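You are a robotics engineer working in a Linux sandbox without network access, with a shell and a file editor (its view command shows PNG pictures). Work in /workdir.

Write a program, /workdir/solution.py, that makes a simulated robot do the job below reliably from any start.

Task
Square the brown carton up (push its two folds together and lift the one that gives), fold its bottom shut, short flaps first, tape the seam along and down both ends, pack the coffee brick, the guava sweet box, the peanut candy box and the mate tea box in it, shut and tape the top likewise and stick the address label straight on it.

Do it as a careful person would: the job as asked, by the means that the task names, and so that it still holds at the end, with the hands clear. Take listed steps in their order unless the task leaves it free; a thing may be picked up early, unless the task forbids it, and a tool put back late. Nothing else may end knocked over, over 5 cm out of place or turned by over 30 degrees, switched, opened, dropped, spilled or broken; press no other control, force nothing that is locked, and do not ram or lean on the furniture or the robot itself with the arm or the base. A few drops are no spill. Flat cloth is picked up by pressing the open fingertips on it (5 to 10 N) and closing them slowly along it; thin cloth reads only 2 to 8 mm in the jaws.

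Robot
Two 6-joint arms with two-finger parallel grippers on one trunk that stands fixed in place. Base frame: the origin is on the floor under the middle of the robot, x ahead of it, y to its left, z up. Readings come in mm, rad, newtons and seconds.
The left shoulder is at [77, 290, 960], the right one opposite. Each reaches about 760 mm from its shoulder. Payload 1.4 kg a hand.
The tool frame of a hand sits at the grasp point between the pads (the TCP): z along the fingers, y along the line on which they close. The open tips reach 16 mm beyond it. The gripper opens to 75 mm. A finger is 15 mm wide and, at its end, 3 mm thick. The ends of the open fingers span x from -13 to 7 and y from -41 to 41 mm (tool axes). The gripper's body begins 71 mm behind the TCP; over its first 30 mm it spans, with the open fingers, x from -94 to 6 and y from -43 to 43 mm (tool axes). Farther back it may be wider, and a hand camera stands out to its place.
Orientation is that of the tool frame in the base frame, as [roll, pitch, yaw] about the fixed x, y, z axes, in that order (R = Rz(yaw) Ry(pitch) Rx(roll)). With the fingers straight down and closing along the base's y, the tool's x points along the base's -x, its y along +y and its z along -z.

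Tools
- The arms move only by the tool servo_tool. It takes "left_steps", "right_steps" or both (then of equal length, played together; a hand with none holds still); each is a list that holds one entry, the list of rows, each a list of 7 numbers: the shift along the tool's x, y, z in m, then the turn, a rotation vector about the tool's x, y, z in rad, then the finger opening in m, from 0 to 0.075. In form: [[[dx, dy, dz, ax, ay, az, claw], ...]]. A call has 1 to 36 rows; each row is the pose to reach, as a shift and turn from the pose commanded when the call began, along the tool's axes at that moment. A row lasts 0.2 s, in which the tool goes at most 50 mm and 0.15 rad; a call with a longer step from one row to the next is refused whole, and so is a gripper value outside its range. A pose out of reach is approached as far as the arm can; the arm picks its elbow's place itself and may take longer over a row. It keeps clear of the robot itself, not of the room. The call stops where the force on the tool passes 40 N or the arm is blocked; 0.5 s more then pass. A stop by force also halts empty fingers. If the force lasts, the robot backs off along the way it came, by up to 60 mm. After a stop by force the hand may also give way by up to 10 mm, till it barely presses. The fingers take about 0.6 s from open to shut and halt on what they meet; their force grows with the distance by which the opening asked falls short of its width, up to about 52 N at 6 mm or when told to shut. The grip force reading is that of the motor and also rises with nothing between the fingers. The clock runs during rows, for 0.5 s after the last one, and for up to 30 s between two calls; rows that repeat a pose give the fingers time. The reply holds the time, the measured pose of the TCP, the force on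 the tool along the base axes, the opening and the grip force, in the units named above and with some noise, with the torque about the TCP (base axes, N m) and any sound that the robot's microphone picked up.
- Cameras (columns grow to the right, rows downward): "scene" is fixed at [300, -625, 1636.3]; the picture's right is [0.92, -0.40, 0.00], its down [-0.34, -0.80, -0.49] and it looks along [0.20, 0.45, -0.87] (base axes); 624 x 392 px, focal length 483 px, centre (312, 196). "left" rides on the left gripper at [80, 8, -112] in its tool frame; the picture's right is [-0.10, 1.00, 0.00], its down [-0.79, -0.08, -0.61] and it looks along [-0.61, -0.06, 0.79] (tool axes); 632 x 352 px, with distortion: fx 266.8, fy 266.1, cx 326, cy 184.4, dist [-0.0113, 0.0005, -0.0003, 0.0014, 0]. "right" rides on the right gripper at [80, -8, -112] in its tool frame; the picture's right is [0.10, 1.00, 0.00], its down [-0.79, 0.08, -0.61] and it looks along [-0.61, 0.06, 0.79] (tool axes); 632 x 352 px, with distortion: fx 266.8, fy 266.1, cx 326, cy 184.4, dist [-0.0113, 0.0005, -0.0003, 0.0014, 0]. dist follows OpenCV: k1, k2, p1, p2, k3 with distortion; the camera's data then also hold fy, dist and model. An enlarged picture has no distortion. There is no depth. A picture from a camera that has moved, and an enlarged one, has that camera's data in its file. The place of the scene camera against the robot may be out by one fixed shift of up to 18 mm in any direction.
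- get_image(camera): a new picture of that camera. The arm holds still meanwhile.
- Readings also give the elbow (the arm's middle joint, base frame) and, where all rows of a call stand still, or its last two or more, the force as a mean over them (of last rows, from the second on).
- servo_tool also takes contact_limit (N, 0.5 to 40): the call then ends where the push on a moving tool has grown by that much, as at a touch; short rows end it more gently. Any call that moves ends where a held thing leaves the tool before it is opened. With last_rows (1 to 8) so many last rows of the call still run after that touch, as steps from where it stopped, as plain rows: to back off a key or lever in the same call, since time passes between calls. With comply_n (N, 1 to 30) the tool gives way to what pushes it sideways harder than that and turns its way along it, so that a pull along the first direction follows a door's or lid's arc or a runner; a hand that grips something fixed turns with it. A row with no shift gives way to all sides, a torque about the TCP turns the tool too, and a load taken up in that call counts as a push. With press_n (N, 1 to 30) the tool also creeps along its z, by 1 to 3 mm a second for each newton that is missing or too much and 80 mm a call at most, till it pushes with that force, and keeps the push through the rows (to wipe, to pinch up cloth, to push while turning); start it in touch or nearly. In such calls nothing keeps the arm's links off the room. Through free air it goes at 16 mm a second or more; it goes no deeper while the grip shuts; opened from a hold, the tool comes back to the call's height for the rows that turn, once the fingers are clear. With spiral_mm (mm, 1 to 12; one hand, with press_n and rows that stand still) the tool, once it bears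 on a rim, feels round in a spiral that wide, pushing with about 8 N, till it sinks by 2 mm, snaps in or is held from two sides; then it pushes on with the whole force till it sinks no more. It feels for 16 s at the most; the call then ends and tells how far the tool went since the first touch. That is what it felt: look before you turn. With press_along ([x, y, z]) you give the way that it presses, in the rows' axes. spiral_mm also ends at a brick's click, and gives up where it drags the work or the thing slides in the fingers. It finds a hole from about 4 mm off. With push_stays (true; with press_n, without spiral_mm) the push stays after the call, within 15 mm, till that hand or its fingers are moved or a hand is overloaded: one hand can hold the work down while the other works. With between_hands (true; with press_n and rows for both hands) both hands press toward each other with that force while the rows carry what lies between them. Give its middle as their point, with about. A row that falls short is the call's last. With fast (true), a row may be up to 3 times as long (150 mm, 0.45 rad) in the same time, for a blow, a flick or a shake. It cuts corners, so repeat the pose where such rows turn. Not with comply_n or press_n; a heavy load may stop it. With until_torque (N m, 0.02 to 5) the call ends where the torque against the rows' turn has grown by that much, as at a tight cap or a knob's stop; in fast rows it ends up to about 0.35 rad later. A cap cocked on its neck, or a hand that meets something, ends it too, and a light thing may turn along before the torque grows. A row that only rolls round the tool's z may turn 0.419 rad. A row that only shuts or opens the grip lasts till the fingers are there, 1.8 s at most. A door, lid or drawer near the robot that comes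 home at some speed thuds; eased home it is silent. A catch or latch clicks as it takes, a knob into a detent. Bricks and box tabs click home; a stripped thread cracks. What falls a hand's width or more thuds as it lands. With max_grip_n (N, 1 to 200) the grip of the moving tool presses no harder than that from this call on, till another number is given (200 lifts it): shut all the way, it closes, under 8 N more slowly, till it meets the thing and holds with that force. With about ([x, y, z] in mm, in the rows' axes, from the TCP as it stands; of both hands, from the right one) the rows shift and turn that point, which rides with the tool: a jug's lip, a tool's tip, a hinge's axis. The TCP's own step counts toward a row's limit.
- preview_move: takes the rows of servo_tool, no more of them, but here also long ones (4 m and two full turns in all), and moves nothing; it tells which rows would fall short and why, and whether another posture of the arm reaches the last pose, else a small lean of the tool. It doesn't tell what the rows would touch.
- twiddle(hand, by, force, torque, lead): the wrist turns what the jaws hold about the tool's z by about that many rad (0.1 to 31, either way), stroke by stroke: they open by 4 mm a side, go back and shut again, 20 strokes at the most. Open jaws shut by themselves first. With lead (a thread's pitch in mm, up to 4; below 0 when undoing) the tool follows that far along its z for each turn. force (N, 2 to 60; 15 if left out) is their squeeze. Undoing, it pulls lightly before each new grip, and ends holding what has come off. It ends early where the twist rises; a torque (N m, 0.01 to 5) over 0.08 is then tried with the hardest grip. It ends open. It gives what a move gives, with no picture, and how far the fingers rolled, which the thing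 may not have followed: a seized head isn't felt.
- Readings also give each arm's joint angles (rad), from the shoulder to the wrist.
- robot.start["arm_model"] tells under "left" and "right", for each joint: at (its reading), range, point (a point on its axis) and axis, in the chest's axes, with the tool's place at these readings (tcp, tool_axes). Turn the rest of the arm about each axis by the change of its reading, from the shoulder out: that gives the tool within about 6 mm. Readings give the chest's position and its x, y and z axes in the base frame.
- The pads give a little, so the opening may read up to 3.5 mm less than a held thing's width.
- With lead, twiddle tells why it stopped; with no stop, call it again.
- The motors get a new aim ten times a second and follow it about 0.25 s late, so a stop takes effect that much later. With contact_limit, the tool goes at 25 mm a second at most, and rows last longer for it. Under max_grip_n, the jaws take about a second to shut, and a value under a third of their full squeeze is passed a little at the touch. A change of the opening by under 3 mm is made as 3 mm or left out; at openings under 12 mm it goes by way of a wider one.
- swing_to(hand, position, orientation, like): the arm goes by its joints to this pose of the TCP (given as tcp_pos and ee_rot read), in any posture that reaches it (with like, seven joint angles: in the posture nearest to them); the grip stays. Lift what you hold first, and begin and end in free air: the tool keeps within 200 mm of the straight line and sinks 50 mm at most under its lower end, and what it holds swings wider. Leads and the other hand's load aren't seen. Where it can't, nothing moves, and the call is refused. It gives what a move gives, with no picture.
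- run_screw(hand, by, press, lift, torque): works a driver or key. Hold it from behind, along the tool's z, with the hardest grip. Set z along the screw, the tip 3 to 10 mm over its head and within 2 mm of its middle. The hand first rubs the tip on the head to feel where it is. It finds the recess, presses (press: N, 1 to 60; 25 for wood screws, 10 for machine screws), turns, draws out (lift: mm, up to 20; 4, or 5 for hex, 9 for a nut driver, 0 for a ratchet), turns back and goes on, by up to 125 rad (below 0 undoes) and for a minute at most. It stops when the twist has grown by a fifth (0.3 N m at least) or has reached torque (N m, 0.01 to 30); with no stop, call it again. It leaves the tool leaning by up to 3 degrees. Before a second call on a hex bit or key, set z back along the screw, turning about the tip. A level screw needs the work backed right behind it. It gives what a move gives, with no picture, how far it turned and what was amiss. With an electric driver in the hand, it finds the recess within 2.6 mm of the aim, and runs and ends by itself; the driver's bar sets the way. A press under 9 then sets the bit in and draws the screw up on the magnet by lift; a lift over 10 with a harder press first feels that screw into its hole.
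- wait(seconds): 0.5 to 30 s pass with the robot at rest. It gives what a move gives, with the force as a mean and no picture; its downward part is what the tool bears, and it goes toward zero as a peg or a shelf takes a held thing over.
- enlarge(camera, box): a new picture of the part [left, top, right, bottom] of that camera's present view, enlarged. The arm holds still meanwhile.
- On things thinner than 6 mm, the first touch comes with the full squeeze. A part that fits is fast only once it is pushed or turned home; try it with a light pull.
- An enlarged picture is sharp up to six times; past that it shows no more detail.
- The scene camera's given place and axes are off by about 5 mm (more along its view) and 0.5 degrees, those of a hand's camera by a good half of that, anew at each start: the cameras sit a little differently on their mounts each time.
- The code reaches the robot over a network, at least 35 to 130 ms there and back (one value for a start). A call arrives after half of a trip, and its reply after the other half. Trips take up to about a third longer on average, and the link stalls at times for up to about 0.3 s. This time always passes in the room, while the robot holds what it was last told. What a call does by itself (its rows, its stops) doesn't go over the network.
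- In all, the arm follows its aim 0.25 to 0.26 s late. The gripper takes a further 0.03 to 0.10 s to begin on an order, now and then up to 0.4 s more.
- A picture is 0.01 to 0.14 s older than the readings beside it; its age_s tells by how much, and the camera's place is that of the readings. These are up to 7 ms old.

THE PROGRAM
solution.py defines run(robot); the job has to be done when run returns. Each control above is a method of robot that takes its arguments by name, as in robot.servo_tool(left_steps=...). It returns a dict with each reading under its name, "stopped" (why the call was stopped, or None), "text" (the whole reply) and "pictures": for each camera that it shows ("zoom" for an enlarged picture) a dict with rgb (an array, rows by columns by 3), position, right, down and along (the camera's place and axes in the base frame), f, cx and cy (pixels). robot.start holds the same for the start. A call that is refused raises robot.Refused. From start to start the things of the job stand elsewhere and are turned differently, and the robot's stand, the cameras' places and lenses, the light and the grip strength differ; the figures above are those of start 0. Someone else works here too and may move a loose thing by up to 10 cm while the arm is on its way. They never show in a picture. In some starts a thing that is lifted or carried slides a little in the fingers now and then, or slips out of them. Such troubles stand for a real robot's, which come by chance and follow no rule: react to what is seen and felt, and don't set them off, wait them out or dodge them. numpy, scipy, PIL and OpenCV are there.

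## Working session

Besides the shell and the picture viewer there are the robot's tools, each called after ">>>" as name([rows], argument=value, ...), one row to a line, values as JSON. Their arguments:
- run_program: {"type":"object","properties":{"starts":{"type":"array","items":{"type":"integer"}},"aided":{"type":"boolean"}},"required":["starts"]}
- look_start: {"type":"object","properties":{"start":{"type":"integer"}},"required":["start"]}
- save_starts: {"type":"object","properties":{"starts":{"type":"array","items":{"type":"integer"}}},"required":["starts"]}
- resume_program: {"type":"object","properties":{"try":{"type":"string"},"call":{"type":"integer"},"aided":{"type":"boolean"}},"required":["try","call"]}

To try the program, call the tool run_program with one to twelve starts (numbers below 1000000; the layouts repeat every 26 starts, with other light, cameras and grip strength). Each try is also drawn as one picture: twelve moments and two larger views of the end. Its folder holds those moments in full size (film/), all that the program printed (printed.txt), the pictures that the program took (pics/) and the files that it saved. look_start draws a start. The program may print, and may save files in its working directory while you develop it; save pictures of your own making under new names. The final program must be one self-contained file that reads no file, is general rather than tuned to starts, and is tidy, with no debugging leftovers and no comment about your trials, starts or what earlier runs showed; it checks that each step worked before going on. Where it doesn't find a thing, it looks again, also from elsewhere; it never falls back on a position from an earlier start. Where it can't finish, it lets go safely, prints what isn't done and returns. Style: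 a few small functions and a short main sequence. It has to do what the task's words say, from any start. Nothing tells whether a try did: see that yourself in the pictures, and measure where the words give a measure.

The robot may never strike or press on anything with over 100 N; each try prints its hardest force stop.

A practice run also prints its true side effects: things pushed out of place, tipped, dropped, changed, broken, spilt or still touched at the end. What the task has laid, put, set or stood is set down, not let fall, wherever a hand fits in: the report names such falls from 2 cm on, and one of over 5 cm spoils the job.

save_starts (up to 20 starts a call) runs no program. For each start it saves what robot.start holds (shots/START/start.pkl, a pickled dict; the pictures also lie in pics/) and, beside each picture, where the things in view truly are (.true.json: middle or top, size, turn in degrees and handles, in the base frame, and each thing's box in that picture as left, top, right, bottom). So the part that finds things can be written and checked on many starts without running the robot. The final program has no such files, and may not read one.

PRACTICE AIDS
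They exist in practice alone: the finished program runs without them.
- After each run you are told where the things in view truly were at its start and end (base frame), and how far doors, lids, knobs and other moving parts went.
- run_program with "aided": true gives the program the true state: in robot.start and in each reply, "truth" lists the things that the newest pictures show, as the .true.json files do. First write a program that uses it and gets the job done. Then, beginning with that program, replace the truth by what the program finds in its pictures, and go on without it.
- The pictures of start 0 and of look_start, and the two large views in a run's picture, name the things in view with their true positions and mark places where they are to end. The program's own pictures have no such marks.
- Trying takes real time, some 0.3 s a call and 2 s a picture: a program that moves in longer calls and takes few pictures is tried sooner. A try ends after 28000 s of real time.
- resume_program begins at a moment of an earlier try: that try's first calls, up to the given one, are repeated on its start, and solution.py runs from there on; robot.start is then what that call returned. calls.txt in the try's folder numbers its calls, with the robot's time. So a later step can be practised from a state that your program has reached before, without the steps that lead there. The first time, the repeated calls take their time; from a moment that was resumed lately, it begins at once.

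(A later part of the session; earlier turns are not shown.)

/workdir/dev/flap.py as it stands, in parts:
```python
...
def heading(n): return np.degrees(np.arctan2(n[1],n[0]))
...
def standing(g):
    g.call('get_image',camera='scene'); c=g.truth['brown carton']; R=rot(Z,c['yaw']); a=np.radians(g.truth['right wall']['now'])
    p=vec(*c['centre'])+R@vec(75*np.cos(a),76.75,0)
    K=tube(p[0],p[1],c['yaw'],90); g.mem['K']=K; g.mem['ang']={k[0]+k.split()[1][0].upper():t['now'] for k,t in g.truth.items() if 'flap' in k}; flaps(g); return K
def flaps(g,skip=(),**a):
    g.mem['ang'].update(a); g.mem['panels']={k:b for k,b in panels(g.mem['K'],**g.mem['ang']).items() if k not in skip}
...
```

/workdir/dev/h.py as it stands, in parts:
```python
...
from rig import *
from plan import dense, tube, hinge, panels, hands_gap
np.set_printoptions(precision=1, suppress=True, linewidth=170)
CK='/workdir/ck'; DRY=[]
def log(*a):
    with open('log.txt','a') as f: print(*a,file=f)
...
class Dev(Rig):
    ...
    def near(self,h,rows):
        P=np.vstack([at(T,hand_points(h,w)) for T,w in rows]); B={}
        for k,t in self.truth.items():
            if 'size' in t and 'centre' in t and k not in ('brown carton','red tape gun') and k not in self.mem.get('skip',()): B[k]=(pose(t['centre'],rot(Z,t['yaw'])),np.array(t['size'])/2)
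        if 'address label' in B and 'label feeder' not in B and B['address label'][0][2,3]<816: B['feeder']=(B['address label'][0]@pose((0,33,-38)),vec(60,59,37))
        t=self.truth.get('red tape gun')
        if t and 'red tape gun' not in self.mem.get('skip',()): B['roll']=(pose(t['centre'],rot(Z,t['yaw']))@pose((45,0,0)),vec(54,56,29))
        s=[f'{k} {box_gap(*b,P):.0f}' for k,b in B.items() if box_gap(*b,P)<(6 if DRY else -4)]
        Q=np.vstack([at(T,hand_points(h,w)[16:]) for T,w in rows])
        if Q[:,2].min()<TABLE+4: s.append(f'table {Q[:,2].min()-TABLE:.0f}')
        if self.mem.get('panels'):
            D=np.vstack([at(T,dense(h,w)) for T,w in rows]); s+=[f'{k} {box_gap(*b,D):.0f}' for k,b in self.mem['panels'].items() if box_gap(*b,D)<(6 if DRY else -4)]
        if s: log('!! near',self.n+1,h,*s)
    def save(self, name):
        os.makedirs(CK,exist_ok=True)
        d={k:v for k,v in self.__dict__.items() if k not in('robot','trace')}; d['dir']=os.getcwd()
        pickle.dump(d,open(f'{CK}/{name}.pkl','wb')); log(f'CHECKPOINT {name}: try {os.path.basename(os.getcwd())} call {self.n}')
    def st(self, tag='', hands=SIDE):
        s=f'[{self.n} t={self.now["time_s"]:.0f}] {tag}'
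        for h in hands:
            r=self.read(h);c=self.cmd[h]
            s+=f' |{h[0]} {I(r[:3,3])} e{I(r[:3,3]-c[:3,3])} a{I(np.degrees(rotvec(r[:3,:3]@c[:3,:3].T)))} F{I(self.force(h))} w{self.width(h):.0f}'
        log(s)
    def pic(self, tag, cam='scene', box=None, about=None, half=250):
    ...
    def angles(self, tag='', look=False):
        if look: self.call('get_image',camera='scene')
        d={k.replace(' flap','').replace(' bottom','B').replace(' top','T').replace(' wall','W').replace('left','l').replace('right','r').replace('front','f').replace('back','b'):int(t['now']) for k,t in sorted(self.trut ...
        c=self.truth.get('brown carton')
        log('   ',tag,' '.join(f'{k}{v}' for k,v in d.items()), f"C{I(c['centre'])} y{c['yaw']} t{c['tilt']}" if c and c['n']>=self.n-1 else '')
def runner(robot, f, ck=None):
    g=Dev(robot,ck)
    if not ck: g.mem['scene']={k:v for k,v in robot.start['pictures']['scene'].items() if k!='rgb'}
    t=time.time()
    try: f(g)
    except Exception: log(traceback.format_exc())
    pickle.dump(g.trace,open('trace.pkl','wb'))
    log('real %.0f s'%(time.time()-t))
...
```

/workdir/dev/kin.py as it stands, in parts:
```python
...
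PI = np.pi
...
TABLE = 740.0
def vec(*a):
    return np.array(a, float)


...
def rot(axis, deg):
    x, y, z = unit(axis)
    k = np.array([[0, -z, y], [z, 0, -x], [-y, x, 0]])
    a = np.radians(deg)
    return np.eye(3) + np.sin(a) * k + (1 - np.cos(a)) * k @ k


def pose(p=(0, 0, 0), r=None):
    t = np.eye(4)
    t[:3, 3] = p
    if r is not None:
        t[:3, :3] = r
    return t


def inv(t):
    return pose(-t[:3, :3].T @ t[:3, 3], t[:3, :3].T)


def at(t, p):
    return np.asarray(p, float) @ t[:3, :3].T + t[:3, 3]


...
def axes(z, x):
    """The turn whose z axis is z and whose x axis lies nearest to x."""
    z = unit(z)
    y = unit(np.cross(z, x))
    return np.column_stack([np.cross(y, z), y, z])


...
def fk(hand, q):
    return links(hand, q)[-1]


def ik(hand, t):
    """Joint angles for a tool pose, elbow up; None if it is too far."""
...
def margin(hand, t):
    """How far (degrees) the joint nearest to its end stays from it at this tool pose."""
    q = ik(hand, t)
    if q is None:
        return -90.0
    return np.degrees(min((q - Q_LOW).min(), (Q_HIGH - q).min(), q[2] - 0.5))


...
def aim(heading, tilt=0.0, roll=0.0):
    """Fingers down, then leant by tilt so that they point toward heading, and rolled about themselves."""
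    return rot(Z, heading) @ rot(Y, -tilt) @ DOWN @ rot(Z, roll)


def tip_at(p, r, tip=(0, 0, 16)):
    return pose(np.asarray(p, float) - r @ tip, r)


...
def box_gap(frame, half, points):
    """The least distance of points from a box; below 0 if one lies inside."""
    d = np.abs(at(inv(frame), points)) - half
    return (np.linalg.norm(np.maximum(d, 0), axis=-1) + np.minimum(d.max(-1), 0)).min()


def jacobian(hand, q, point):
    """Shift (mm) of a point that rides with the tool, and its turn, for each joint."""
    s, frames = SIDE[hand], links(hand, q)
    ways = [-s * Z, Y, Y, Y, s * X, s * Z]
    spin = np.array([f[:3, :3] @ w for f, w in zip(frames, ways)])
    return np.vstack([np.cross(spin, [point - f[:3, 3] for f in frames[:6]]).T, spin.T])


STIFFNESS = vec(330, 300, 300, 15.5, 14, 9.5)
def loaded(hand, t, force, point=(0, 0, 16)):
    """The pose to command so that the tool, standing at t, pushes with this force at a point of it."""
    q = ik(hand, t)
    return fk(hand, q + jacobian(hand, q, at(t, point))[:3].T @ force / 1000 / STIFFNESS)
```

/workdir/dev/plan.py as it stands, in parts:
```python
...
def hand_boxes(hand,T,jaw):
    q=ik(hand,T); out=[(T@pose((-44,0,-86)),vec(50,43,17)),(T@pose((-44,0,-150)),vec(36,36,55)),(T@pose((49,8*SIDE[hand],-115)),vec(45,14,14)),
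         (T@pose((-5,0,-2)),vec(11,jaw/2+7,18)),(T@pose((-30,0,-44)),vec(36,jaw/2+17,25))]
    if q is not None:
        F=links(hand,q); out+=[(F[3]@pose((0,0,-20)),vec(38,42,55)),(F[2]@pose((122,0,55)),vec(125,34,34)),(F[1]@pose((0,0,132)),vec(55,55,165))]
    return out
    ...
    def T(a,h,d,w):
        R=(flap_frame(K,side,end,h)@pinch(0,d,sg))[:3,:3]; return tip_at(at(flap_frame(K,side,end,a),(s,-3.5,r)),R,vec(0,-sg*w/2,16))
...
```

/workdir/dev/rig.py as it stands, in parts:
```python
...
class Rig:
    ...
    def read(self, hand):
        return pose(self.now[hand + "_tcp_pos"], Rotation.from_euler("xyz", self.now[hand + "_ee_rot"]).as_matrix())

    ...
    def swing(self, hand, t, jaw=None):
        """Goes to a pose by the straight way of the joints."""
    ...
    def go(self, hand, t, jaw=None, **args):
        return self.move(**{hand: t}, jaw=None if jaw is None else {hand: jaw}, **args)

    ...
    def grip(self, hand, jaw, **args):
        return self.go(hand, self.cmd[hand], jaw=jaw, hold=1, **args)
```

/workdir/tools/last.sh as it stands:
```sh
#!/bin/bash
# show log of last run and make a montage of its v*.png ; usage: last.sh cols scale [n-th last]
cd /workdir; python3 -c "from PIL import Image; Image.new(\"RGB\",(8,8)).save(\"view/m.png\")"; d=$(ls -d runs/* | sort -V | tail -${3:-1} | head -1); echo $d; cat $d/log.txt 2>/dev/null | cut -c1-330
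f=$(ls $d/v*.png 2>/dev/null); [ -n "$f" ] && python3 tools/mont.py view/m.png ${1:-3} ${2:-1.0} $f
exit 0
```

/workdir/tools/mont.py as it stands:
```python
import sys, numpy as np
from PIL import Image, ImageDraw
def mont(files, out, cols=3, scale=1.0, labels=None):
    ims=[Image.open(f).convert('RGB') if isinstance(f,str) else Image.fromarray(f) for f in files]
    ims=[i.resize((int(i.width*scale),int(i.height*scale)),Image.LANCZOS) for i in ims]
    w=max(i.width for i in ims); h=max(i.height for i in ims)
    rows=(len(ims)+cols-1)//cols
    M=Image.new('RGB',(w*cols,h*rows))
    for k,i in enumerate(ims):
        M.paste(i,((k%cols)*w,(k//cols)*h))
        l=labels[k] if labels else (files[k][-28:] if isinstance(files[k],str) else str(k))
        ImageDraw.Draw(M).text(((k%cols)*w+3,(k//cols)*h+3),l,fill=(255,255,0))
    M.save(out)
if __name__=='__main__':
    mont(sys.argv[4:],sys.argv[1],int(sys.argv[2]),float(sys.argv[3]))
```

>>> resume_program(try="049_start17", call=156, aided=true)

```text
start 17: the program ran to its end; ended at 203 s after 33 calls; force stops 0; side effects: none; picture: runs/053_start17/film.png
truly, at the start (base frame, mm): brown carton middle [487.0, -77.0, 742.0], turned -91.0 degrees; coffee brick middle [372.0, 210.0, 764.0], turned -85.0 degrees; brown carton inside top [442.0, -76.0, 818.0], turned -91.0 degrees; guava sweet box middle [378.0, 110.0, 761.0], turned -90.0 degrees; peanut candy box middle [458.0, 214.0, 763.0], turned -88.0 degrees; mate tea box middle [464.0, 115.0, 764.0], turned -84.0 degrees; address label middle [576.0, 105.0, 815.0], turned -91.0 degrees; pantry tray middle [418.0, 162.0, 746.0], turned -87.0 degrees; brown carton left bottom flap middle [403.0, -50.0, 748.0], turned to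 0.0 degrees (shut 90.0, open 0.0); brown carton front bottom flap middle [398.0, -75.0, 742.0], turned to 0.0 degrees (shut 90.0, open 0.0); label feeder middle [609.0, 105.0, 777.0], turned -91.0 degrees; brown carton left wall middle [487.0, -52.0, 748.0], turned to 2.0 degrees (shut 90.0, open 0.0); brown carton back bottom flap middle [395.0, -225.0, 751.0], turned to 0.0 degrees (shut 90.0, open 0.0); brown carton right bottom flap middle [398.0, -250.0, 744.0], turned to -0.0 degrees (shut 90.0, open 0.0); brown carton left top flap middle [572.0, -54.0, 748.0], turned to 0.0 degrees (shut 90.0, open 0.0); brown carton back wall middle [484.0, -227.0, 751.0], turned to 178.0 degrees (shut 90.0, open 0.0)
truly, at the end (base frame, mm): brown carton middle [346.0, -217.0, 866.0], turned -91.0 degrees; coffee brick middle [372.0, 210.0, 764.0], turned -85.0 degrees; brown carton inside top [423.0, -218.0, 911.0], turned -91.0 degrees; guava sweet box middle [378.0, 110.0, 761.0], turned -90.0 degrees; mate tea box middle [464.0, 115.0, 764.0], turned -84.0 degrees; address label middle [576.0, 105.0, 815.0], turned -91.0 degrees; brown carton left bottom flap middle [423.0, -156.0, 915.0], turned to 87.2 degrees (shut 90.0, open 0.0); brown carton left wall middle [425.0, -118.0, 866.0], turned to 88.8 degrees (shut 90.0, open 0.0); brown carton right bottom flap middle [423.0, -283.0, 916.0], turned to 86.2 degrees (shut 90.0, open 0.0); brown carton front bottom flap middle [370.0, -217.0, 947.0], turned to 38.6 degrees (shut 90.0, open 0.0); brown carton back bottom flap middle [482.0, -222.0, 951.0], turned to 27.7 degrees (shut 90.0, open 0.0); brown carton right wall middle [422.0, -321.0, 866.0], turned to 88.8 degrees (shut 90.0, open 0.0); brown carton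 left top flap middle [425.0, -118.0, 782.0], turned to 0.0 degrees (shut 90.0, open 0.0); brown carton back wall middle [500.0, -222.0, 866.0], turned to 91.2 degrees (shut 90.0, open 0.0); brown carton right top flap middle [421.0, -321.0, 782.0], turned to 0.0 degrees (shut 90.0, open 0.0); brown carton back top flap middle [500.0, -222.0, 778.0], turned to 0.3 degrees (shut 90.0, open 0.0)
truly, parts that move: brown carton left bottom flap turns from 90 (shut) to 0 (open) degrees: 0 at the start, 0 to 89.2 on the way, 87.2 at the end; brown carton front bottom flap turns from 90 (shut) to 0 (open) degrees: 0 at the start, -1.5 to 79.1 on the way, 38.6 at the end; brown carton left wall turns from 90 (shut) to 0 (open) degrees: 2 at the start, 2 to 89.9 on the way, 88.8 at the end; brown carton back bottom flap turns from 90 (shut) to 0 (open) degrees: 0 at the start, -4.2 to 75.3 on the way, 27.7 at the end; brown carton right bottom flap turns from 90 (shut) to 0 (open) degrees: -0 at the start, -0 to 105.9 on the way, 86.2 at the end; brown carton left top flap turns from 90 (shut) to 0 (open) degrees: 0 at the start, 0 to 0 on the way, 0 at the end; brown carton back wall turns from 90 (shut) to 0 (open) degrees: 178 at the start, 90.1 to 178 on the way, 91.2 at the end; brown carton right wall turns from 90 (shut) to 0 (open) degrees: 87.4 at the start, 87.3 to 89.9 on the way, 88.8 at the end
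```

```bash
cd /workdir && tools/last.sh 2 0.8
```

```text
runs/053_start17
    took bB-4 bW92 fB-1 fT0 lB71 lT0 lW87 rB70 rT0 rW87 C(345,-212,869) y-93.0 t91
[164 t=175] palm |l (512,-137,975) e(-1,0,2) a(0,0,0) F(-2,4,0) w3 |r (411,-178,938) e(-3,1,7) a(1,0,0) F(-3,-2,11) w0
     bB-4 bW92 fB-1 fT0 lB83 lT0 lW87 rB102 rT0 rW87 C(347,-211,866) y-93.0 t90
[166 t=177] 40 |l (477,-135,966) e(0,-1,5) a(-1,0,0) F(0,0,5) w3 |r (413,-177,936) e(-1,2,6) a(1,0,0) F(0,0,3) w0
     bB34 bW92 fB-1 fT0 lB84 lW87 rB105 rT0 rW87 C(348,-211,867) y-93.0 t90
[171 t=184] 80 |l (456,-133,936) e(0,-1,8) a(-1,0,-1) F(-1,0,4) w3
     bB75 bT3 bW92 fB-1 fT0 lB88 lT0 lW87 rB89 rW87 C(349,-211,868) y-94.0 t90
    free bB36 bT1 bW92 fB-1 lB82 lT0 lW87 rB88 rW87 C(353,-215,866) y-92.0 t90
[181 t=196] 40 |l (407,-138,975) e(15,-5,14) a(-3,-9,1) F(-2,4,7) w3
     bB26 bW90 fB28 fT0 lB83 lT0 lW89 rB83 rW89 C(374,-228,886) y-87.0 t97
[183 t=198] 80 |l (411,-135,929) e(-1,0,1) a(-1,-3,0) F(-2,2,0) w3
     bB27 bW91 fB78 fT0 lB89 lT0 lW89 rB88 rW89 C(355,-223,874) y-91.0 t93
    free bB27 bW91 fB38 fT0 lB87 lT0 lW88 rB86 rW88 C(346,-217,866) y-91.0 t90
CHECKPOINT f4: try 053_start17 call 189
real 76 s
```

View /workdir/view/m.png

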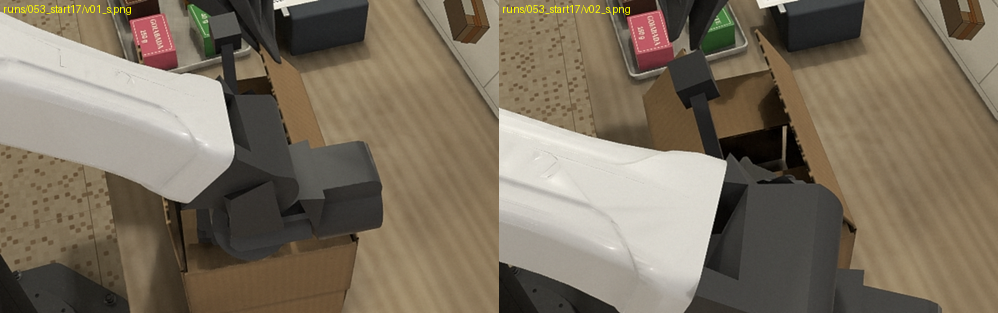

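```bash
cd /workdir
cat tools/s_tape.py; cat runs/029_start17/solution.py; cat runs/032_start17/solution.py; ls runs/029_start17 runs/030_start17
```

```text
import sys; sys.path.insert(0,'/workdir/dev')
from kin import *
ROLLER=vec(141,-50,0)
def gun_pose(p,heading,gam):
    d=rot(Z,heading)@X; k=np.cross(Z,d)
    return pose(p,rot(k,-gam)@axes(k,-Z))@pose(-ROLLER)
def grip(rev,tilt,x): return pose((x,-17,-2),aim(180 if rev else 0,tilt))
def span(h,p,heading,G):
    gs=[g for g in range(-100,101,10) if margin(h,gun_pose(p,heading,g)@G)>5]
    return f'{gs[0]}..{gs[-1]}' if gs else '-'
if __name__=='__main__':
  T=gun_pose((0,0,0),0,30); print(at(T,(-153,-17,0)).round())
  for name,G in (('rev0',grip(1,0,-45)),('rev-30',grip(1,-30,-60)),('rev30',grip(1,30,-45)),('nat40',grip(0,40,-60))):
   print(name)
   for heading in (60,90,120,150,180,210):
    s=f' {heading:3d} '
    for c in ((450,-200),(500,-150),(420,-120)):
      for H in (921,849):
        d=rot(Z,heading)@X; P=vec(*c,H)
        s+=f"| {span('right',P-d*116-Z*50,heading,G)} {span('right',P+Z*12,heading,G)} {span('right',P+d*116-Z*50,heading,G)} "
      s+='|'
    print(s)
import sys; sys.path.insert(0,'/workdir/dev')
from h import *
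def gun(g):
    t=g.truth.get('red tape gun') or dict(centre=[482,-431,769],yaw=-5); return pose(t['centre'],rot(Z,t['yaw']))
def main(g):
    g.swing('left',tip_at((300,300,950),DOWN))
    g.swing('right',tip_at((490,-440,850),DOWN)); g.pic('a','right'); G=gun(g); log(g.truth.get('red tape gun'))
    g.go('right',tip_at(at(G,(10,-20,60)),aim(-50,0))); g.pic('b','right')
    g.go('right',tip_at(at(G,(0,0,90)),aim(0,0))); g.go('right',tip_at(at(G,(40,20,60)),aim(70,0))); g.pic('c','right')
    p=at(G,(-60,-17,-2)); R=G[:3,:3]@aim(0,40)
    g.go('right',pose(p+Z*100,R)); g.go('right',pose(p,R),speed=60); g.pic('pre','right'); g.grip('right',0); g.st('grip',['right'])
    g.mem['hold']=H=inv(g.read('right'))@G; g.mem['skip']=['red tape gun']
    g.shift('right',Z*150,speed=80); g.st('lift',['right']); g.pic('lift','right'); g.save('gun0')
    def hand(p,R): return pose(p,R)@pose((-153,0,0))@inv(H)
    D=axes(-Y,-Z)
    g.go('right',hand((520,-150,830),rot(Y,-25)@D)); g.st('up',['right']); g.pic('r','right')
    R=aim(-90,52); cam=vec(450,120,900); g.swing('left',pose(cam-R@vec(80,8,-112),R)); g.pic('l','left'); log(g.truth.get('red tape gun'))
    g.pic('s'); g.save('gun1')
def run(robot): runner(robot,main)
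import sys; sys.path.insert(0,'/workdir/dev')
from h import *
ROLLER=vec(141,-50,0)
def main(g):
    H=g.mem['hold']; D=axes(-Y,-Z)
    def hand(p,gam,F=(0,0,0)):
        T=pose(p,rot(Y,gam)@D)@pose(-ROLLER)@inv(H)
        q=ik('right',T); tau=jacobian('right',q,at(T@H,(30,0,0)))[:3].T@(Z*5)+jacobian('right',q,vec(*p))[:3].T@vec(*F)
        return fk('right',q+tau/1000/STIFFNESS)
    def tell(tag):
        g.st(tag,['right']); g.pic(tag,'left',box=[176,90,476,280]); t=g.truth['red tape gun']; log('   ',t['centre'],t['foot_top_z'],t['yaw'],t['tilt'],[k for k in g.truth if 'tape' in k])
    R=aim(-90,20); cam=vec(470,170,900); g.go('left',pose(cam-R@vec(80,8,-112)+Z*60,R))
    g.go('right',hand((520,-48,800),-15)); tell('a')
    g.go('right',hand((520,-48,760,),-15,-Z*12),speed=30); tell('b')
    g.go('right',hand((470,-48,760),-15,-Z*12),speed=30); tell('c')
    g.go('right',hand((420,-48,760),-15,-Z*12),speed=30); tell('d')
    g.go('right',hand((400,-48,800),-15),speed=40); tell('g'); g.pic('s',about=(480,-100,760),half=200)
def run(robot): runner(robot,main,'gun1')
runs/029_start17:
calls.txt
film
film.png
log.txt
pics
printed.txt
solution.py
trace.pkl
v01_a.pkl
v01_a.png
v02_b.pkl
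v02_b.png
v03_c.pkl
v03_c.png
v04_pre.pkl
v04_pre.png
v05_lift.pkl
v05_lift.png
v06_r.pkl
v06_r.png
v07_l.pkl
v07_l.png
v08_s.pkl
v08_s.png

runs/030_start17:
calls.txt
film
film.png
log.txt
pics
printed.txt
solution.py
trace.pkl
v01_a.pkl
v01_a.png
v02_b.pkl
v02_b.png
v03_c.pkl
v03_c.png
v04_d.pkl
v04_d.png
v05_e.pkl
v05_e.png
v06_s.pkl
v06_s.png
```

View /workdir/start0/pics/000_scene.png

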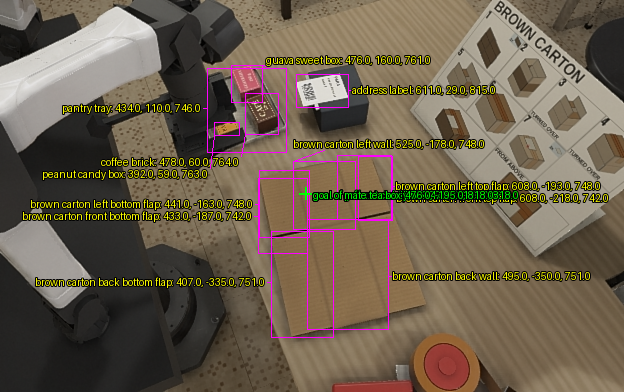

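```bash
cd /workdir && ls view | head -50; ls runs/00[1-5]*/ | head -60; python3 tools/mont.py view/m.png 2 0.9 runs/029_start17/v02_b.png runs/029_start17/v03_c.png runs/029_start17/v06_r.png runs/029_start17/v07_l.png
```

```text
m.png
m2.png
n.png
runs/002_start1/:
pics

runs/003_start4/:
c1.png
c2.png
c3.png
c4.png
calls.txt
card.png
carton.png
film
film.png
lab.png
pics
printed.txt
solution.py

runs/005_start13/:
calls.txt
e1.png
e2.png
film
film.png
grip.png
gun.png
gun2.png
gun3.png
pics
printed.txt
solution.py
```

View /workdir/view/m.png

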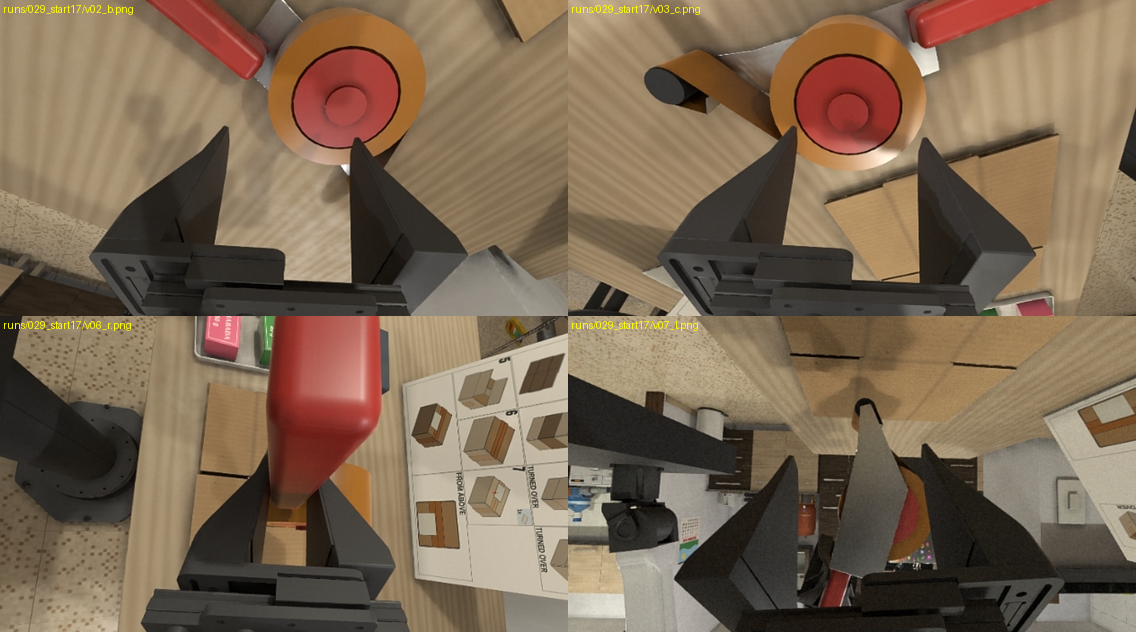

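```bash
cd /workdir && python3 tools/mont.py view/m.png 2 0.9 runs/003_start4/card.png runs/005_start13/gun.png runs/005_start13/gun2.png runs/005_start13/gun3.png
```

```text
(no output)
```

View /workdir/view/m.png

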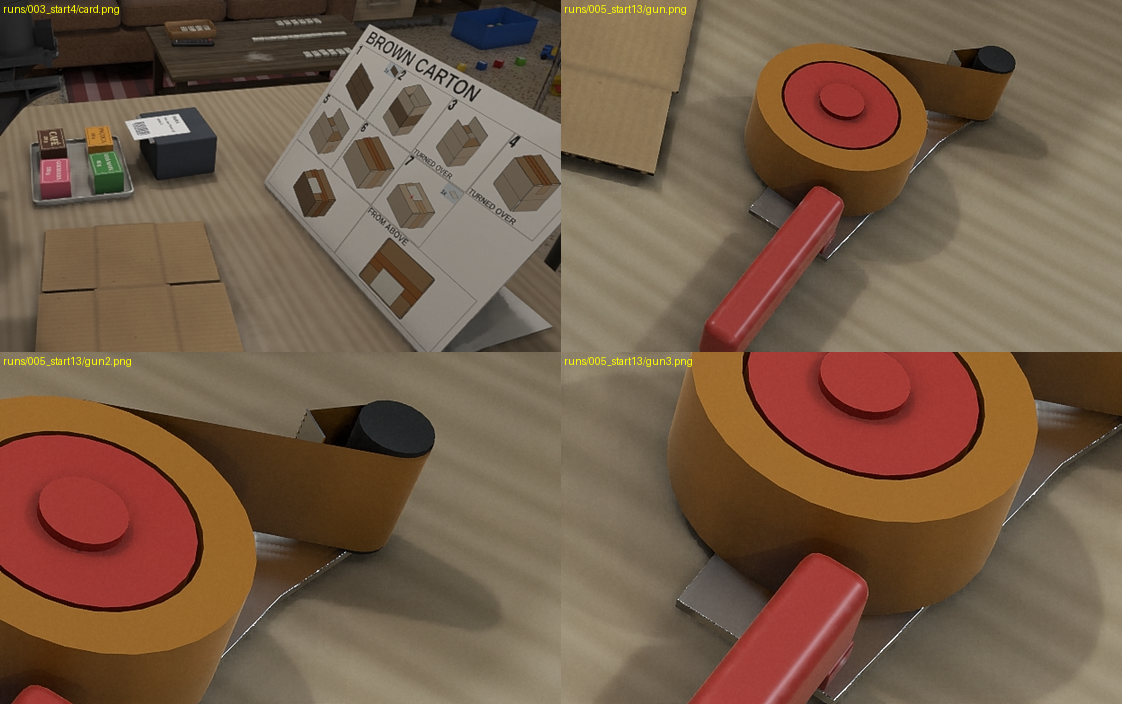

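```bash
cd /workdir && cat > dev/tape.py <<'E'
from flap import *
ROLLER=vec(141,-50,0)
def ring(c,r,n,z): return [(c[0]+r*np.cos(a),c[1]+r*np.sin(a),h) for a in np.arange(n)*2*PI/n for h in z]
GUN=np.array(ring((33,8),55,24,(-27,0,25))+[(x,y,z) for x in np.linspace(-153,-24,9) for y in (-28,-6) for z in (-15,15)]+[(128,-24,z) for z in (-25,0,25)],float)
NOSE=np.array(ring((141,-50),12.5,12,(-25,0,25)),float)
def gun_truth(g):
    t=g.truth['red tape gun']; return pose(t['centre'],rot(Z,t['yaw']))
def gun_pose(p,heading,gam):
    d=rot(Z,heading)@X; k=np.cross(Z,d)
    return pose(p,rot(k,-gam)@axes(k,-Z))@pose(-ROLLER)
def carry(g,G,F=(0,0,0),h='right'):
    H=g.mem['hold']; T=G@inv(H); q=ik(h,T)
    tau=jacobian(h,q,at(G,(30,0,0)))[:3].T@(Z*5)+jacobian(h,q,at(G,ROLLER))[:3].T@vec(*F)
    return fk(h,q+tau/1000/STIFFNESS)
def roller(g,h='right'): return at(g.read(h)@g.mem['hold'],ROLLER)
def hold_gun(g,G):
    g.mem['hold']=H=inv(g.read('right'))@G; g.mem['skip']=['red tape gun']; g.mem['load']={'right':at(H,GUN)}
def free_gun(g): g.mem['load']={}
E
python3 - <<'E'
import re
s=open('/workdir/dev/h.py').read()
s=s.replace("        if s: log('!! near',self.n+1,h,*s)\n","""        L=self.mem.get('load',{}).get(h)
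        if L is not None:
            D=np.vstack([at(T,L) for T,w in rows]); o='left' if h=='right' else 'right'
            BB=dict(self.mem.get('panels',{}),**B,**{f'{o}{i}':b for i,b in enumerate(hand_boxes(o,self.cmd[o],self.jaw[o]))})
            s+=[f'load-{k} {box_gap(*b,D):.0f}' for k,b in BB.items() if box_gap(*b,D)<(6 if DRY else -4)]
            if D[:,2].min()<TABLE-3: s.append(f'load-table {D[:,2].min()-TABLE:.0f}')
        if s: log('!! near',self.n+1,h,*s)
""").replace("hands_gap\n","hands_gap, hand_boxes\n",1)
open('/workdir/dev/h.py','w').write(s)
E
cat tools/dry.py; cat > solution.py <<'E'
import sys; sys.path.insert(0,'/workdir/dev')
from tape import *
def main(g):
    K=standing(g); y=heading(K[:3,0]); top=at(K,(0,-54,0))
    G=gun_truth(g); log(G[:3,3],heading(G[:3,0])); g.mem['skip']=['red tape gun']
    N=pose((-50,-17,-2),aim(0,15)); V=pose((-60,-17,-2),aim(180,-30))
    g.swing('right',pose(Z*130)@G@N,jaw=60); g.go('right',G@N,speed=80); g.grip('right',0); g.st('grip',['right']); hold_gun(g,G)
    G2=pose((470,-560,769),rot(Z,65))
    g.go('right',[carry(g,pose(Z*20)@G),carry(g,pose(Z*20)@G2)],speed=80); g.go('right',G2@N,speed=40); g.grip('right',60); free_gun(g)
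    g.go('right',pose(Z*90)@G2@N); g.swing('right',pose(Z*90)@G2@V); g.pic('g','right'); G2=gun_truth(g) if not h.DRY else G2; log(G2[:3,3],heading(G2[:3,0]))
    g.go('right',pose(Z*60)@G2@V); g.go('right',G2@V,speed=60); g.grip('right',0); g.st('grip',['right']); hold_gun(g,G2)
    g.go('right',carry(g,pose(Z*200)@G2),speed=100)
    g.swing('right',carry(g,gun_pose(top-Y*190+Z*20,y+180,10))); g.st('hang',['right']); g.pic('s'); log(g.truth['red tape gun'])
    log('model',(g.read('right')@g.mem['hold'])[:3,3])
    R=aim(y,50,0); p=top+vec(5,62,0); flaps(g,skip=['fB','bB'])
    g.go('left',tip_at(p+Z*90,R),jaw=75); g.go('left',tip_at(p+Z*40,R),speed=40); g.angles(look=True)
    g.go('left',tip_at(p+vec(-5,0,15),R),speed=30,jaw=50); g.go('left',loaded('left',tip_at(p+vec(-5,0,2),R),-Z*12),speed=30); g.st('held',['left']); g.angles(look=True); g.pic('s',about=top,half=170); g.pic('r','right'); g.pic('l','left')
    g.save('t0')
import h
def run(robot): runner(robot,main,'f4')
E
python3 tools/dry.py 17 f4
```

```text
"""Dry run of solution.py on a robot that does just what it is told."""
import sys,os,pickle,json,importlib.util,numpy as np
sys.path.insert(0,'/workdir/dev')
from kin import *
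class Refused(Exception): pass
class Mock:
    Refused=Refused
    def __init__(s,n,ck=None):
        s.start=pickle.load(open(f'/workdir/shots/{n%26}/start.pkl','rb'))
        T={}
        for c in ('scene','left','right'):
            for t in json.load(open(f'/workdir/shots/{n%26}/pics/000_{c}.true.json'))['things']: T[t['name']]=t
        s.start['truth']=list(T.values()); s.t=0
        s.cmd={h:pose(s.start[h+'_tcp_pos'],Rotation.from_euler('xyz',s.start[h+'_ee_rot']).as_matrix()) for h in SIDE}
        s.w={h:75 for h in SIDE}
        if ck:
            d=pickle.load(open(f'/workdir/ck/{ck}.pkl','rb')); s.cmd=dict(d['cmd']); s.w=dict(d['jaw']); s.start.pop('truth'); s.start=dict(s.reply(),pictures=s.start['pictures'])
    def reply(s):
        r=dict(stopped=None,text='',time_s=s.t,pictures={})
        for h in SIDE:
            q=ik(h,s.cmd[h]); q=np.zeros(6) if q is None else q
            r.update({h+'_tcp_pos':s.cmd[h][:3,3],h+'_ee_rot':Rotation.from_matrix(s.cmd[h][:3,:3]).as_euler('xyz'),h+'_wrist_force':[0,0,0],h+'_moment':[0,0,0],h+'_grip_width':s.w[h],h+'_grip_force':0,h+'_joint angles':np.insert(q,2,0)})
        return r
    def servo_tool(s,**a):
        for h in SIDE:
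            if h+'_steps' in a:
                rows=np.array(a[h+'_steps'][0]); assert len(rows)<=36
                P=[np.eye(4)]+[pose(r[:3]*1000,from_rotvec(r[3:6])) for r in rows]
                for p,q in zip(P,P[1:]):
                    d=inv(p)@q; assert np.linalg.norm(d[:3,3])<=50 and np.linalg.norm(rotvec(d[:3,:3]))<=.15,'step'
                assert 0<=rows[:,6].min() and rows[:,6].max()<=.075
                s.cmd[h]=s.cmd[h]@P[-1]; s.w[h]=rows[-1][6]*1000
        s.t+=len(rows)*.2+.6
        return s.reply()
    def swing_to(s,hand,position,orientation,like=None):
        s.cmd[hand]=pose(position,Rotation.from_euler('xyz',orientation).as_matrix()); s.t+=2
        if margin(hand,s.cmd[hand])<0.5: print('!! swing margin',hand,position)
        return s.reply()
    def wait(s,seconds): s.t+=seconds; return s.reply()
    def get_image(s,camera): return dict(stopped=None,text='',pictures={camera:s.start['pictures'][camera]})
    def enlarge(s,camera,box): return dict(stopped=None,text='',pictures={'zoom':s.start['pictures'][camera]})
if __name__=='__main__':
    os.makedirs('/tmp/dry',exist_ok=True); os.chdir('/tmp/dry'); open('log.txt','w').close()
    import h; h.Dev.save=lambda s,n:None; h.DRY.append(1)
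    sp=importlib.util.spec_from_file_location('sol','/workdir/solution.py'); m=importlib.util.module_from_spec(sp); sp.loader.exec_module(m)
    r=Mock(int(sys.argv[1]),sys.argv[2] if len(sys.argv)>2 else None); m.run(r)
    L=open('log.txt').read().split('\n'); tb=[i for i,l in enumerate(L) if 'Traceback' in l]
    print('\n'.join([l[:200] for l in L if l.startswith(('!!','>>'))]+(L[tb[0]:] if tb else []))); print('dry ok, sim time %.0f'%r.t)
!! reach right [12.  5. -9.]
Traceback (most recent call last):
  File "/workdir/dev/h.py", line 97, in runner
    try: f(g)
         ~^^^
  File "/workdir/solution.py", line 10, in main
    g.go('right',pose(Z*90)@G2@N); g.swing('right',pose(Z*90)@G2@V); g.pic('g','right'); G2=gun_truth(g) if not h.DRY else G2; log(G2[:3,3],heading(G2[:3,0]))
                                   ~~~~~~~^^^^^^^^^^^^^^^^^^^^^^^^^
  File "/workdir/dev/rig.py", line 35, in swing
    way = [fk(hand, a + s * (b - a)) for s in np.linspace(0, 1, 41)]
                             ~~^~~
TypeError: unsupported operand type(s) for -: 'NoneType' and 'float'

real 1 s

dry ok, sim time 13
```

```bash
cd /workdir && sed -i 's/N=pose((-50,-17,-2),aim(0,15))/N=pose((-50,-17,-2),aim(0,0))/; s/G2=pose((470,-560,769),rot(Z,65))/G2=pose((450,-540,769),rot(Z,65))/; s/pose(Z\*90)@G2@N/pose(Z*60)@G2@N/; s/pose(Z\*90)@G2@V/pose(Z*70)@G2@V/' solution.py && python3 tools/dry.py 17 f4; grep -v '^!!' /tmp/dry/log.txt | head -20
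```

```text
Traceback (most recent call last):
  File "/workdir/dev/h.py", line 97, in runner
    try: f(g)
         ~^^^
  File "/workdir/solution.py", line 7, in main
    g.swing('right',pose(Z*130)@G@N,jaw=60); g.go('right',G@N,speed=80); g.grip('right',0); g.st('grip',['right']); hold_gun(g,G)
    ~~~~~~~^^^^^^^^^^^^^^^^^^^^^^^^^^^^^^^^
  File "/workdir/dev/rig.py", line 35, in swing
    way = [fk(hand, a + s * (b - a)) for s in np.linspace(0, 1, 41)]
                             ~~^~~
TypeError: unsupported operand type(s) for -: 'NoneType' and 'float'

real 0 s

dry ok, sim time 0
[ 483. -600.  769.] -7.0
Traceback (most recent call last):
  File "/workdir/dev/h.py", line 97, in runner
    try: f(g)
         ~^^^
  File "/workdir/solution.py", line 7, in main
    g.swing('right',pose(Z*130)@G@N,jaw=60); g.go('right',G@N,speed=80); g.grip('right',0); g.st('grip',['right']); hold_gun(g,G)
    ~~~~~~~^^^^^^^^^^^^^^^^^^^^^^^^^^^^^^^^
  File "/workdir/dev/rig.py", line 35, in swing
    way = [fk(hand, a + s * (b - a)) for s in np.linspace(0, 1, 41)]
                             ~~^~~
TypeError: unsupported operand type(s) for -: 'NoneType' and 'float'

real 0 s
```

```bash
cd /workdir && sed -i "s/g.swing('right',pose(Z\*130)@G@N,jaw=60)/g.swing('right',up('right',G@N,130),jaw=60); g.go('right',up('right',G@N,50))/; s/pose(Z\*60)@G2@N/up('right',G2@N,60)/" solution.py && python3 tools/dry.py 17 f4; grep -v '^!!' /tmp/dry/log.txt | head -20
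```

```text
Traceback (most recent call last):
  File "/workdir/dev/h.py", line 97, in runner
    try: f(g)
         ~^^^
  File "/workdir/solution.py", line 10, in main
    g.go('right',up('right',G2@N,60)); g.swing('right',pose(Z*70)@G2@V); g.pic('g','right'); G2=gun_truth(g) if not h.DRY else G2; log(G2[:3,3],heading(G2[:3,0]))
                                       ~~~~~~~^^^^^^^^^^^^^^^^^^^^^^^^^
  File "/workdir/dev/rig.py", line 35, in swing
    way = [fk(hand, a + s * (b - a)) for s in np.linspace(0, 1, 41)]
                             ~~^~~
TypeError: unsupported operand type(s) for -: 'NoneType' and 'float'

real 0 s

dry ok, sim time 13
[ 483. -600.  769.] -7.0
  # 191 
  # 192 
  # 193 
  # 194 
[194 t=7] grip |r (431,-611,767) e(0,0,0) a(0,0,0) F(0,0,0) w0
  # 195 
  # 196 
  # 197 
  # 198 
Traceback (most recent call last):
  File "/workdir/dev/h.py", line 97, in runner
    try: f(g)
         ~^^^
  File "/workdir/solution.py", line 10, in main
    g.go('right',up('right',G2@N,60)); g.swing('right',pose(Z*70)@G2@V); g.pic('g','right'); G2=gun_truth(g) if not h.DRY else G2; log(G2[:3,3],heading(G2[:3,0]))
                                       ~~~~~~~^^^^^^^^^^^^^^^^^^^^^^^^^
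  File "/workdir/dev/rig.py", line 35, in swing
    way = [fk(hand, a + s * (b - a)) for s in np.linspace(0, 1, 41)]
                             ~~^~~
```

```bash
cd /workdir && cat > /tmp/s.py <<'E'
import sys; sys.path.insert(0,'/workdir/dev')
from tape import *
for c in ((450,-540),(450,-480),(420,-520),(480,-450)):
  for yaw in (30,45,60,75,90):
    print(c,yaw,[ (t,round(margin('right',pose((*c,769),rot(Z,yaw))@pose((-60,-17,-2),aim(180,t)))),round(margin('right',pose((*c,839),rot(Z,yaw))@pose((-60,-17,-2),aim(180,t))))) for t in (-30,-15,0,15)])
for t in (-30,-15,0,15):
  V=pose((-60,-17,-2),aim(180,t))
  for p in ((423,-335,870),(423,-220,933),(423,-103,870)):
    print(t,p,[round(margin('right',gun_pose(p,90,g)@V)) for g in range(-80,81,20)])
E
python3 /tmp/s.py
```

```text
(450, -540) 30 [(-30, 22, 22), (-15, 18, 18), (0, 13, 13), (15, 7, 7)]
(450, -540) 45 [(-30, 35, 25), (-15, 33, 26), (0, 28, 25), (15, 22, 22)]
(450, -540) 60 [(-30, 5, -3), (-15, 23, 11), (0, 31, 19), (15, 35, 23)]
(450, -540) 75 [(-30, -90, -90), (-15, -90, -90), (0, 18, 7), (15, 34, 24)]
(450, -540) 90 [(-30, -90, -90), (-15, -90, -90), (0, -7, -90), (15, 30, 22)]
(450, -480) 30 [(-30, 16, 16), (-15, 12, 12), (0, 7, 7), (15, 0, 0)]
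(450, -480) 45 [(-30, 33, 33), (-15, 28, 28), (0, 22, 22), (15, 16, 16)]
(450, -480) 60 [(-30, 29, 19), (-15, 36, 25), (0, 36, 28), (15, 31, 28)]
(450, -480) 75 [(-30, 4, -6), (-15, 23, 12), (0, 34, 22), (15, 42, 30)]
(450, -480) 90 [(-30, -90, -90), (-15, -5, -90), (0, 29, 16), (15, 44, 32)]
(420, -520) 30 [(-30, 24, 24), (-15, 19, 19), (0, 14, 14), (15, 7, 7)]
(420, -520) 45 [(-30, 41, 30), (-15, 34, 32), (0, 29, 29), (15, 22, 22)]
(420, -520) 60 [(-30, 22, 12), (-15, 32, 21), (0, 39, 27), (15, 37, 30)]
(420, -520) 75 [(-30, -90, -90), (-15, 19, 8), (0, 34, 22), (15, 44, 32)]
(420, -520) 90 [(-30, -90, -90), (-15, -90, -90), (0, 28, 16), (15, 46, 34)]
(480, -450) 30 [(-30, 9, 9), (-15, 5, 5), (0, 1, 1), (15, -6, -6)]
(480, -450) 45 [(-30, 26, 26), (-15, 22, 22), (0, 16, 16), (15, 10, 10)]
(480, -450) 60 [(-30, 33, 23), (-15, 36, 26), (0, 31, 26), (15, 25, 24)]
(480, -450) 75 [(-30, 6, -3), (-15, 23, 12), (0, 32, 21), (15, 38, 26)]
(480, -450) 90 [(-30, -90, -90), (-15, -90, -90), (0, 23, 13), (15, 40, 28)]
-30 (423, -335, 870) [11, 23, 42, 54, 57, 48, 29, 15, 5]
-30 (423, -220, 933) [3, 15, 29, 49, 53, 60, 41, 24, 14]
-30 (423, -103, 870) [-90, -90, 23, 38, 59, 49, 34, 24, -5]
-15 (423, -335, 870) [14, 32, 34, 38, 40, 43, 31, 22, 14]
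-15 (423, -220, 933) [15, 21, 32, 50, 54, 47, 39, 31, 9]
-15 (423, -103, 870) [8, 13, 22, 34, 48, 34, 21, 12, -25]
0 (423, -335, 870) [-2, 20, 21, 23, 25, 27, 27, 10, -5]
0 (423, -220, 933) [25, 34, 41, 41, 38, 32, 24, 19, -7]
0 (423, -103, 870) [23, 25, 29, 36, 33, 21, 10, -8, -41]
15 (423, -335, 870) [-15, -1, 11, 12, 14, 7, -5, -13, -18]
15 (423, -220, 933) [15, 22, 29, 28, 24, 19, 14, 2, -20]
15 (423, -103, 870) [15, 13, 11, 10, 10, 7, -8, -34, -51]
```

```bash
cd /workdir && sed -i "s/rot(Z,65))/rot(Z,42))/; s/aim(180,-30)/aim(180,-15)/" solution.py && python3 tools/dry.py 17 f4
```

```text
!! reach right [30. 30. 30. 28. 25. 21. 18. 14. 10.  5.  0.]
!! near 211 left lB -1 lW -2
dry ok, sim time 37
```

```bash
cd /workdir && sed -i "s/pose(Z\*200)@G2/pose(Z*160)@G2/" solution.py && python3 tools/dry.py 17 f4
```

```text
!! near 211 left lB -1 lW -2
dry ok, sim time 37
```

>>> resume_program(try="053_start17", call=189, aided=true)

```text
start 17: the program ran to its end; ended at 244 s after 26 calls; force stops 0; side effects: wj carton front bottom is still touched; wj gun is still touched; picture: runs/054_start17/film.png
truly, at the start (base frame, mm): brown carton middle [487.0, -77.0, 742.0], turned -91.0 degrees; coffee brick middle [372.0, 210.0, 764.0], turned -85.0 degrees; brown carton inside top [442.0, -76.0, 818.0], turned -91.0 degrees; guava sweet box middle [378.0, 110.0, 761.0], turned -90.0 degrees; peanut candy box middle [458.0, 214.0, 763.0], turned -88.0 degrees; mate tea box middle [464.0, 115.0, 764.0], turned -84.0 degrees; address label middle [576.0, 105.0, 815.0], turned -91.0 degrees; pantry tray middle [418.0, 162.0, 746.0], turned -87.0 degrees; brown carton left bottom flap middle [403.0, -50.0, 748.0], turned to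 0.0 degrees (shut 90.0, open 0.0); brown carton front bottom flap middle [398.0, -75.0, 742.0], turned to 0.0 degrees (shut 90.0, open 0.0); label feeder middle [609.0, 105.0, 777.0], turned -91.0 degrees; brown carton left wall middle [487.0, -52.0, 748.0], turned to 2.0 degrees (shut 90.0, open 0.0); brown carton back bottom flap middle [395.0, -225.0, 751.0], turned to 0.0 degrees (shut 90.0, open 0.0); brown carton right bottom flap middle [398.0, -250.0, 744.0], turned to -0.0 degrees (shut 90.0, open 0.0); brown carton left top flap middle [572.0, -54.0, 748.0], turned to 0.0 degrees (shut 90.0, open 0.0); brown carton back wall middle [484.0, -227.0, 751.0], turned to 178.0 degrees (shut 90.0, open 0.0)
truly, at the end (base frame, mm): brown carton middle [361.0, -213.0, 866.0], turned -95.0 degrees; coffee brick middle [372.0, 210.0, 764.0], turned -85.0 degrees; brown carton inside top [437.0, -220.0, 911.0], turned -95.0 degrees; guava sweet box middle [378.0, 110.0, 761.0], turned -90.0 degrees; mate tea box middle [464.0, 115.0, 764.0], turned -84.0 degrees; address label middle [576.0, 105.0, 815.0], turned -91.0 degrees; brown carton left bottom flap middle [443.0, -157.0, 914.0], turned to 88.7 degrees (shut 90.0, open 0.0); brown carton front bottom flap middle [397.0, -216.0, 929.0], turned to 71.3 degrees (shut 90.0, open 0.0); brown carton left wall middle [446.0, -119.0, 866.0], turned to 89.3 degrees (shut 90.0, open 0.0); red tape gun middle [415.0, -482.0, 1069.0], turned 88.0 degrees; brown carton back bottom flap middle [496.0, -226.0, 951.0], turned to 27.8 degrees (shut 90.0, open 0.0); brown carton right bottom flap middle [432.0, -284.0, 914.0], turned to 88.3 degrees (shut 90.0, open 0.0); brown carton back wall middle [514.0, -228.0, 866.0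], turned to 90.7 degrees (shut 90.0, open 0.0); brown carton left top flap middle [446.0, -119.0, 782.0], turned to 0.0 degrees (shut 90.0, open 0.0); brown carton right wall middle [429.0, -322.0, 866.0], turned to 89.3 degrees (shut 90.0, open 0.0); brown carton back top flap middle [514.0, -228.0, 778.0], turned to 0.7 degrees (shut 90.0, open 0.0)
truly, parts that move: brown carton left bottom flap turns from 90 (shut) to 0 (open) degrees: 0 at the start, 0 to 89.2 on the way, 88.7 at the end; brown carton front bottom flap turns from 90 (shut) to 0 (open) degrees: 0 at the start, -1.5 to 79.1 on the way, 71.3 at the end; brown carton left wall turns from 90 (shut) to 0 (open) degrees: 2 at the start, 2 to 89.9 on the way, 89.3 at the end; brown carton back bottom flap turns from 90 (shut) to 0 (open) degrees: 0 at the start, -4.2 to 75.3 on the way, 27.8 at the end; brown carton right bottom flap turns from 90 (shut) to 0 (open) degrees: -0 at the start, -0 to 105.9 on the way, 88.3 at the end; brown carton left top flap turns from 90 (shut) to 0 (open) degrees: 0 at the start, 0 to 0 on the way, 0 at the end; brown carton back wall turns from 90 (shut) to 0 (open) degrees: 178 at the start, 90.1 to 178 on the way, 90.7 at the end; brown carton right wall turns from 90 (shut) to 0 (open) degrees: 87.4 at the start, 87.3 to 89.9 on the way, 89.3 at the end
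```

```bash
cd /workdir && tools/last.sh 3 0.7
```

```text
runs/054_start17
[ 483. -600.  769.] -7.0
[194 t=211] grip |r (426,-608,772) e(-5,2,6) a(0,1,0) F(0,1,8) w22
[ 453. -535.  769.] 32.0
[203 t=227] grip |r (409,-580,768) e(-2,2,2) a(0,1,0) F(-1,1,3) w22
[205 t=235] hang |r (421,-482,1133) e(-5,-1,-16) a(3,4,-2) F(1,-1,-3) w22
{'name': 'red tape gun', 'centre': [415.0, -482.0, 1069.0], 'size': [307.0, 125.0, 58.0], 'yaw': 89.0, 'tilt': 89, 'foot_top_z': [903.0, 1234.0], 'handles': [[415.0, -494.0, 1163.0]], 'n': 206}
model [ 419.3 -484.7 1070.2]
     bB27 bT0 bW90 fB40 lB87 lT0 rB85 rW89 C(350,-215,866) y-92.0 t90
[211 t=243] held |l (418,-147,936) e(5,-23,33) a(-8,-2,-2) F(-1,5,16) w51
     bB27 bT0 bW90 fB71 lB88 lT0 rB88 rW89 C(361,-213,866) y-95.0 t90
CHECKPOINT t0: try 054_start17 call 215
real 66 s
```

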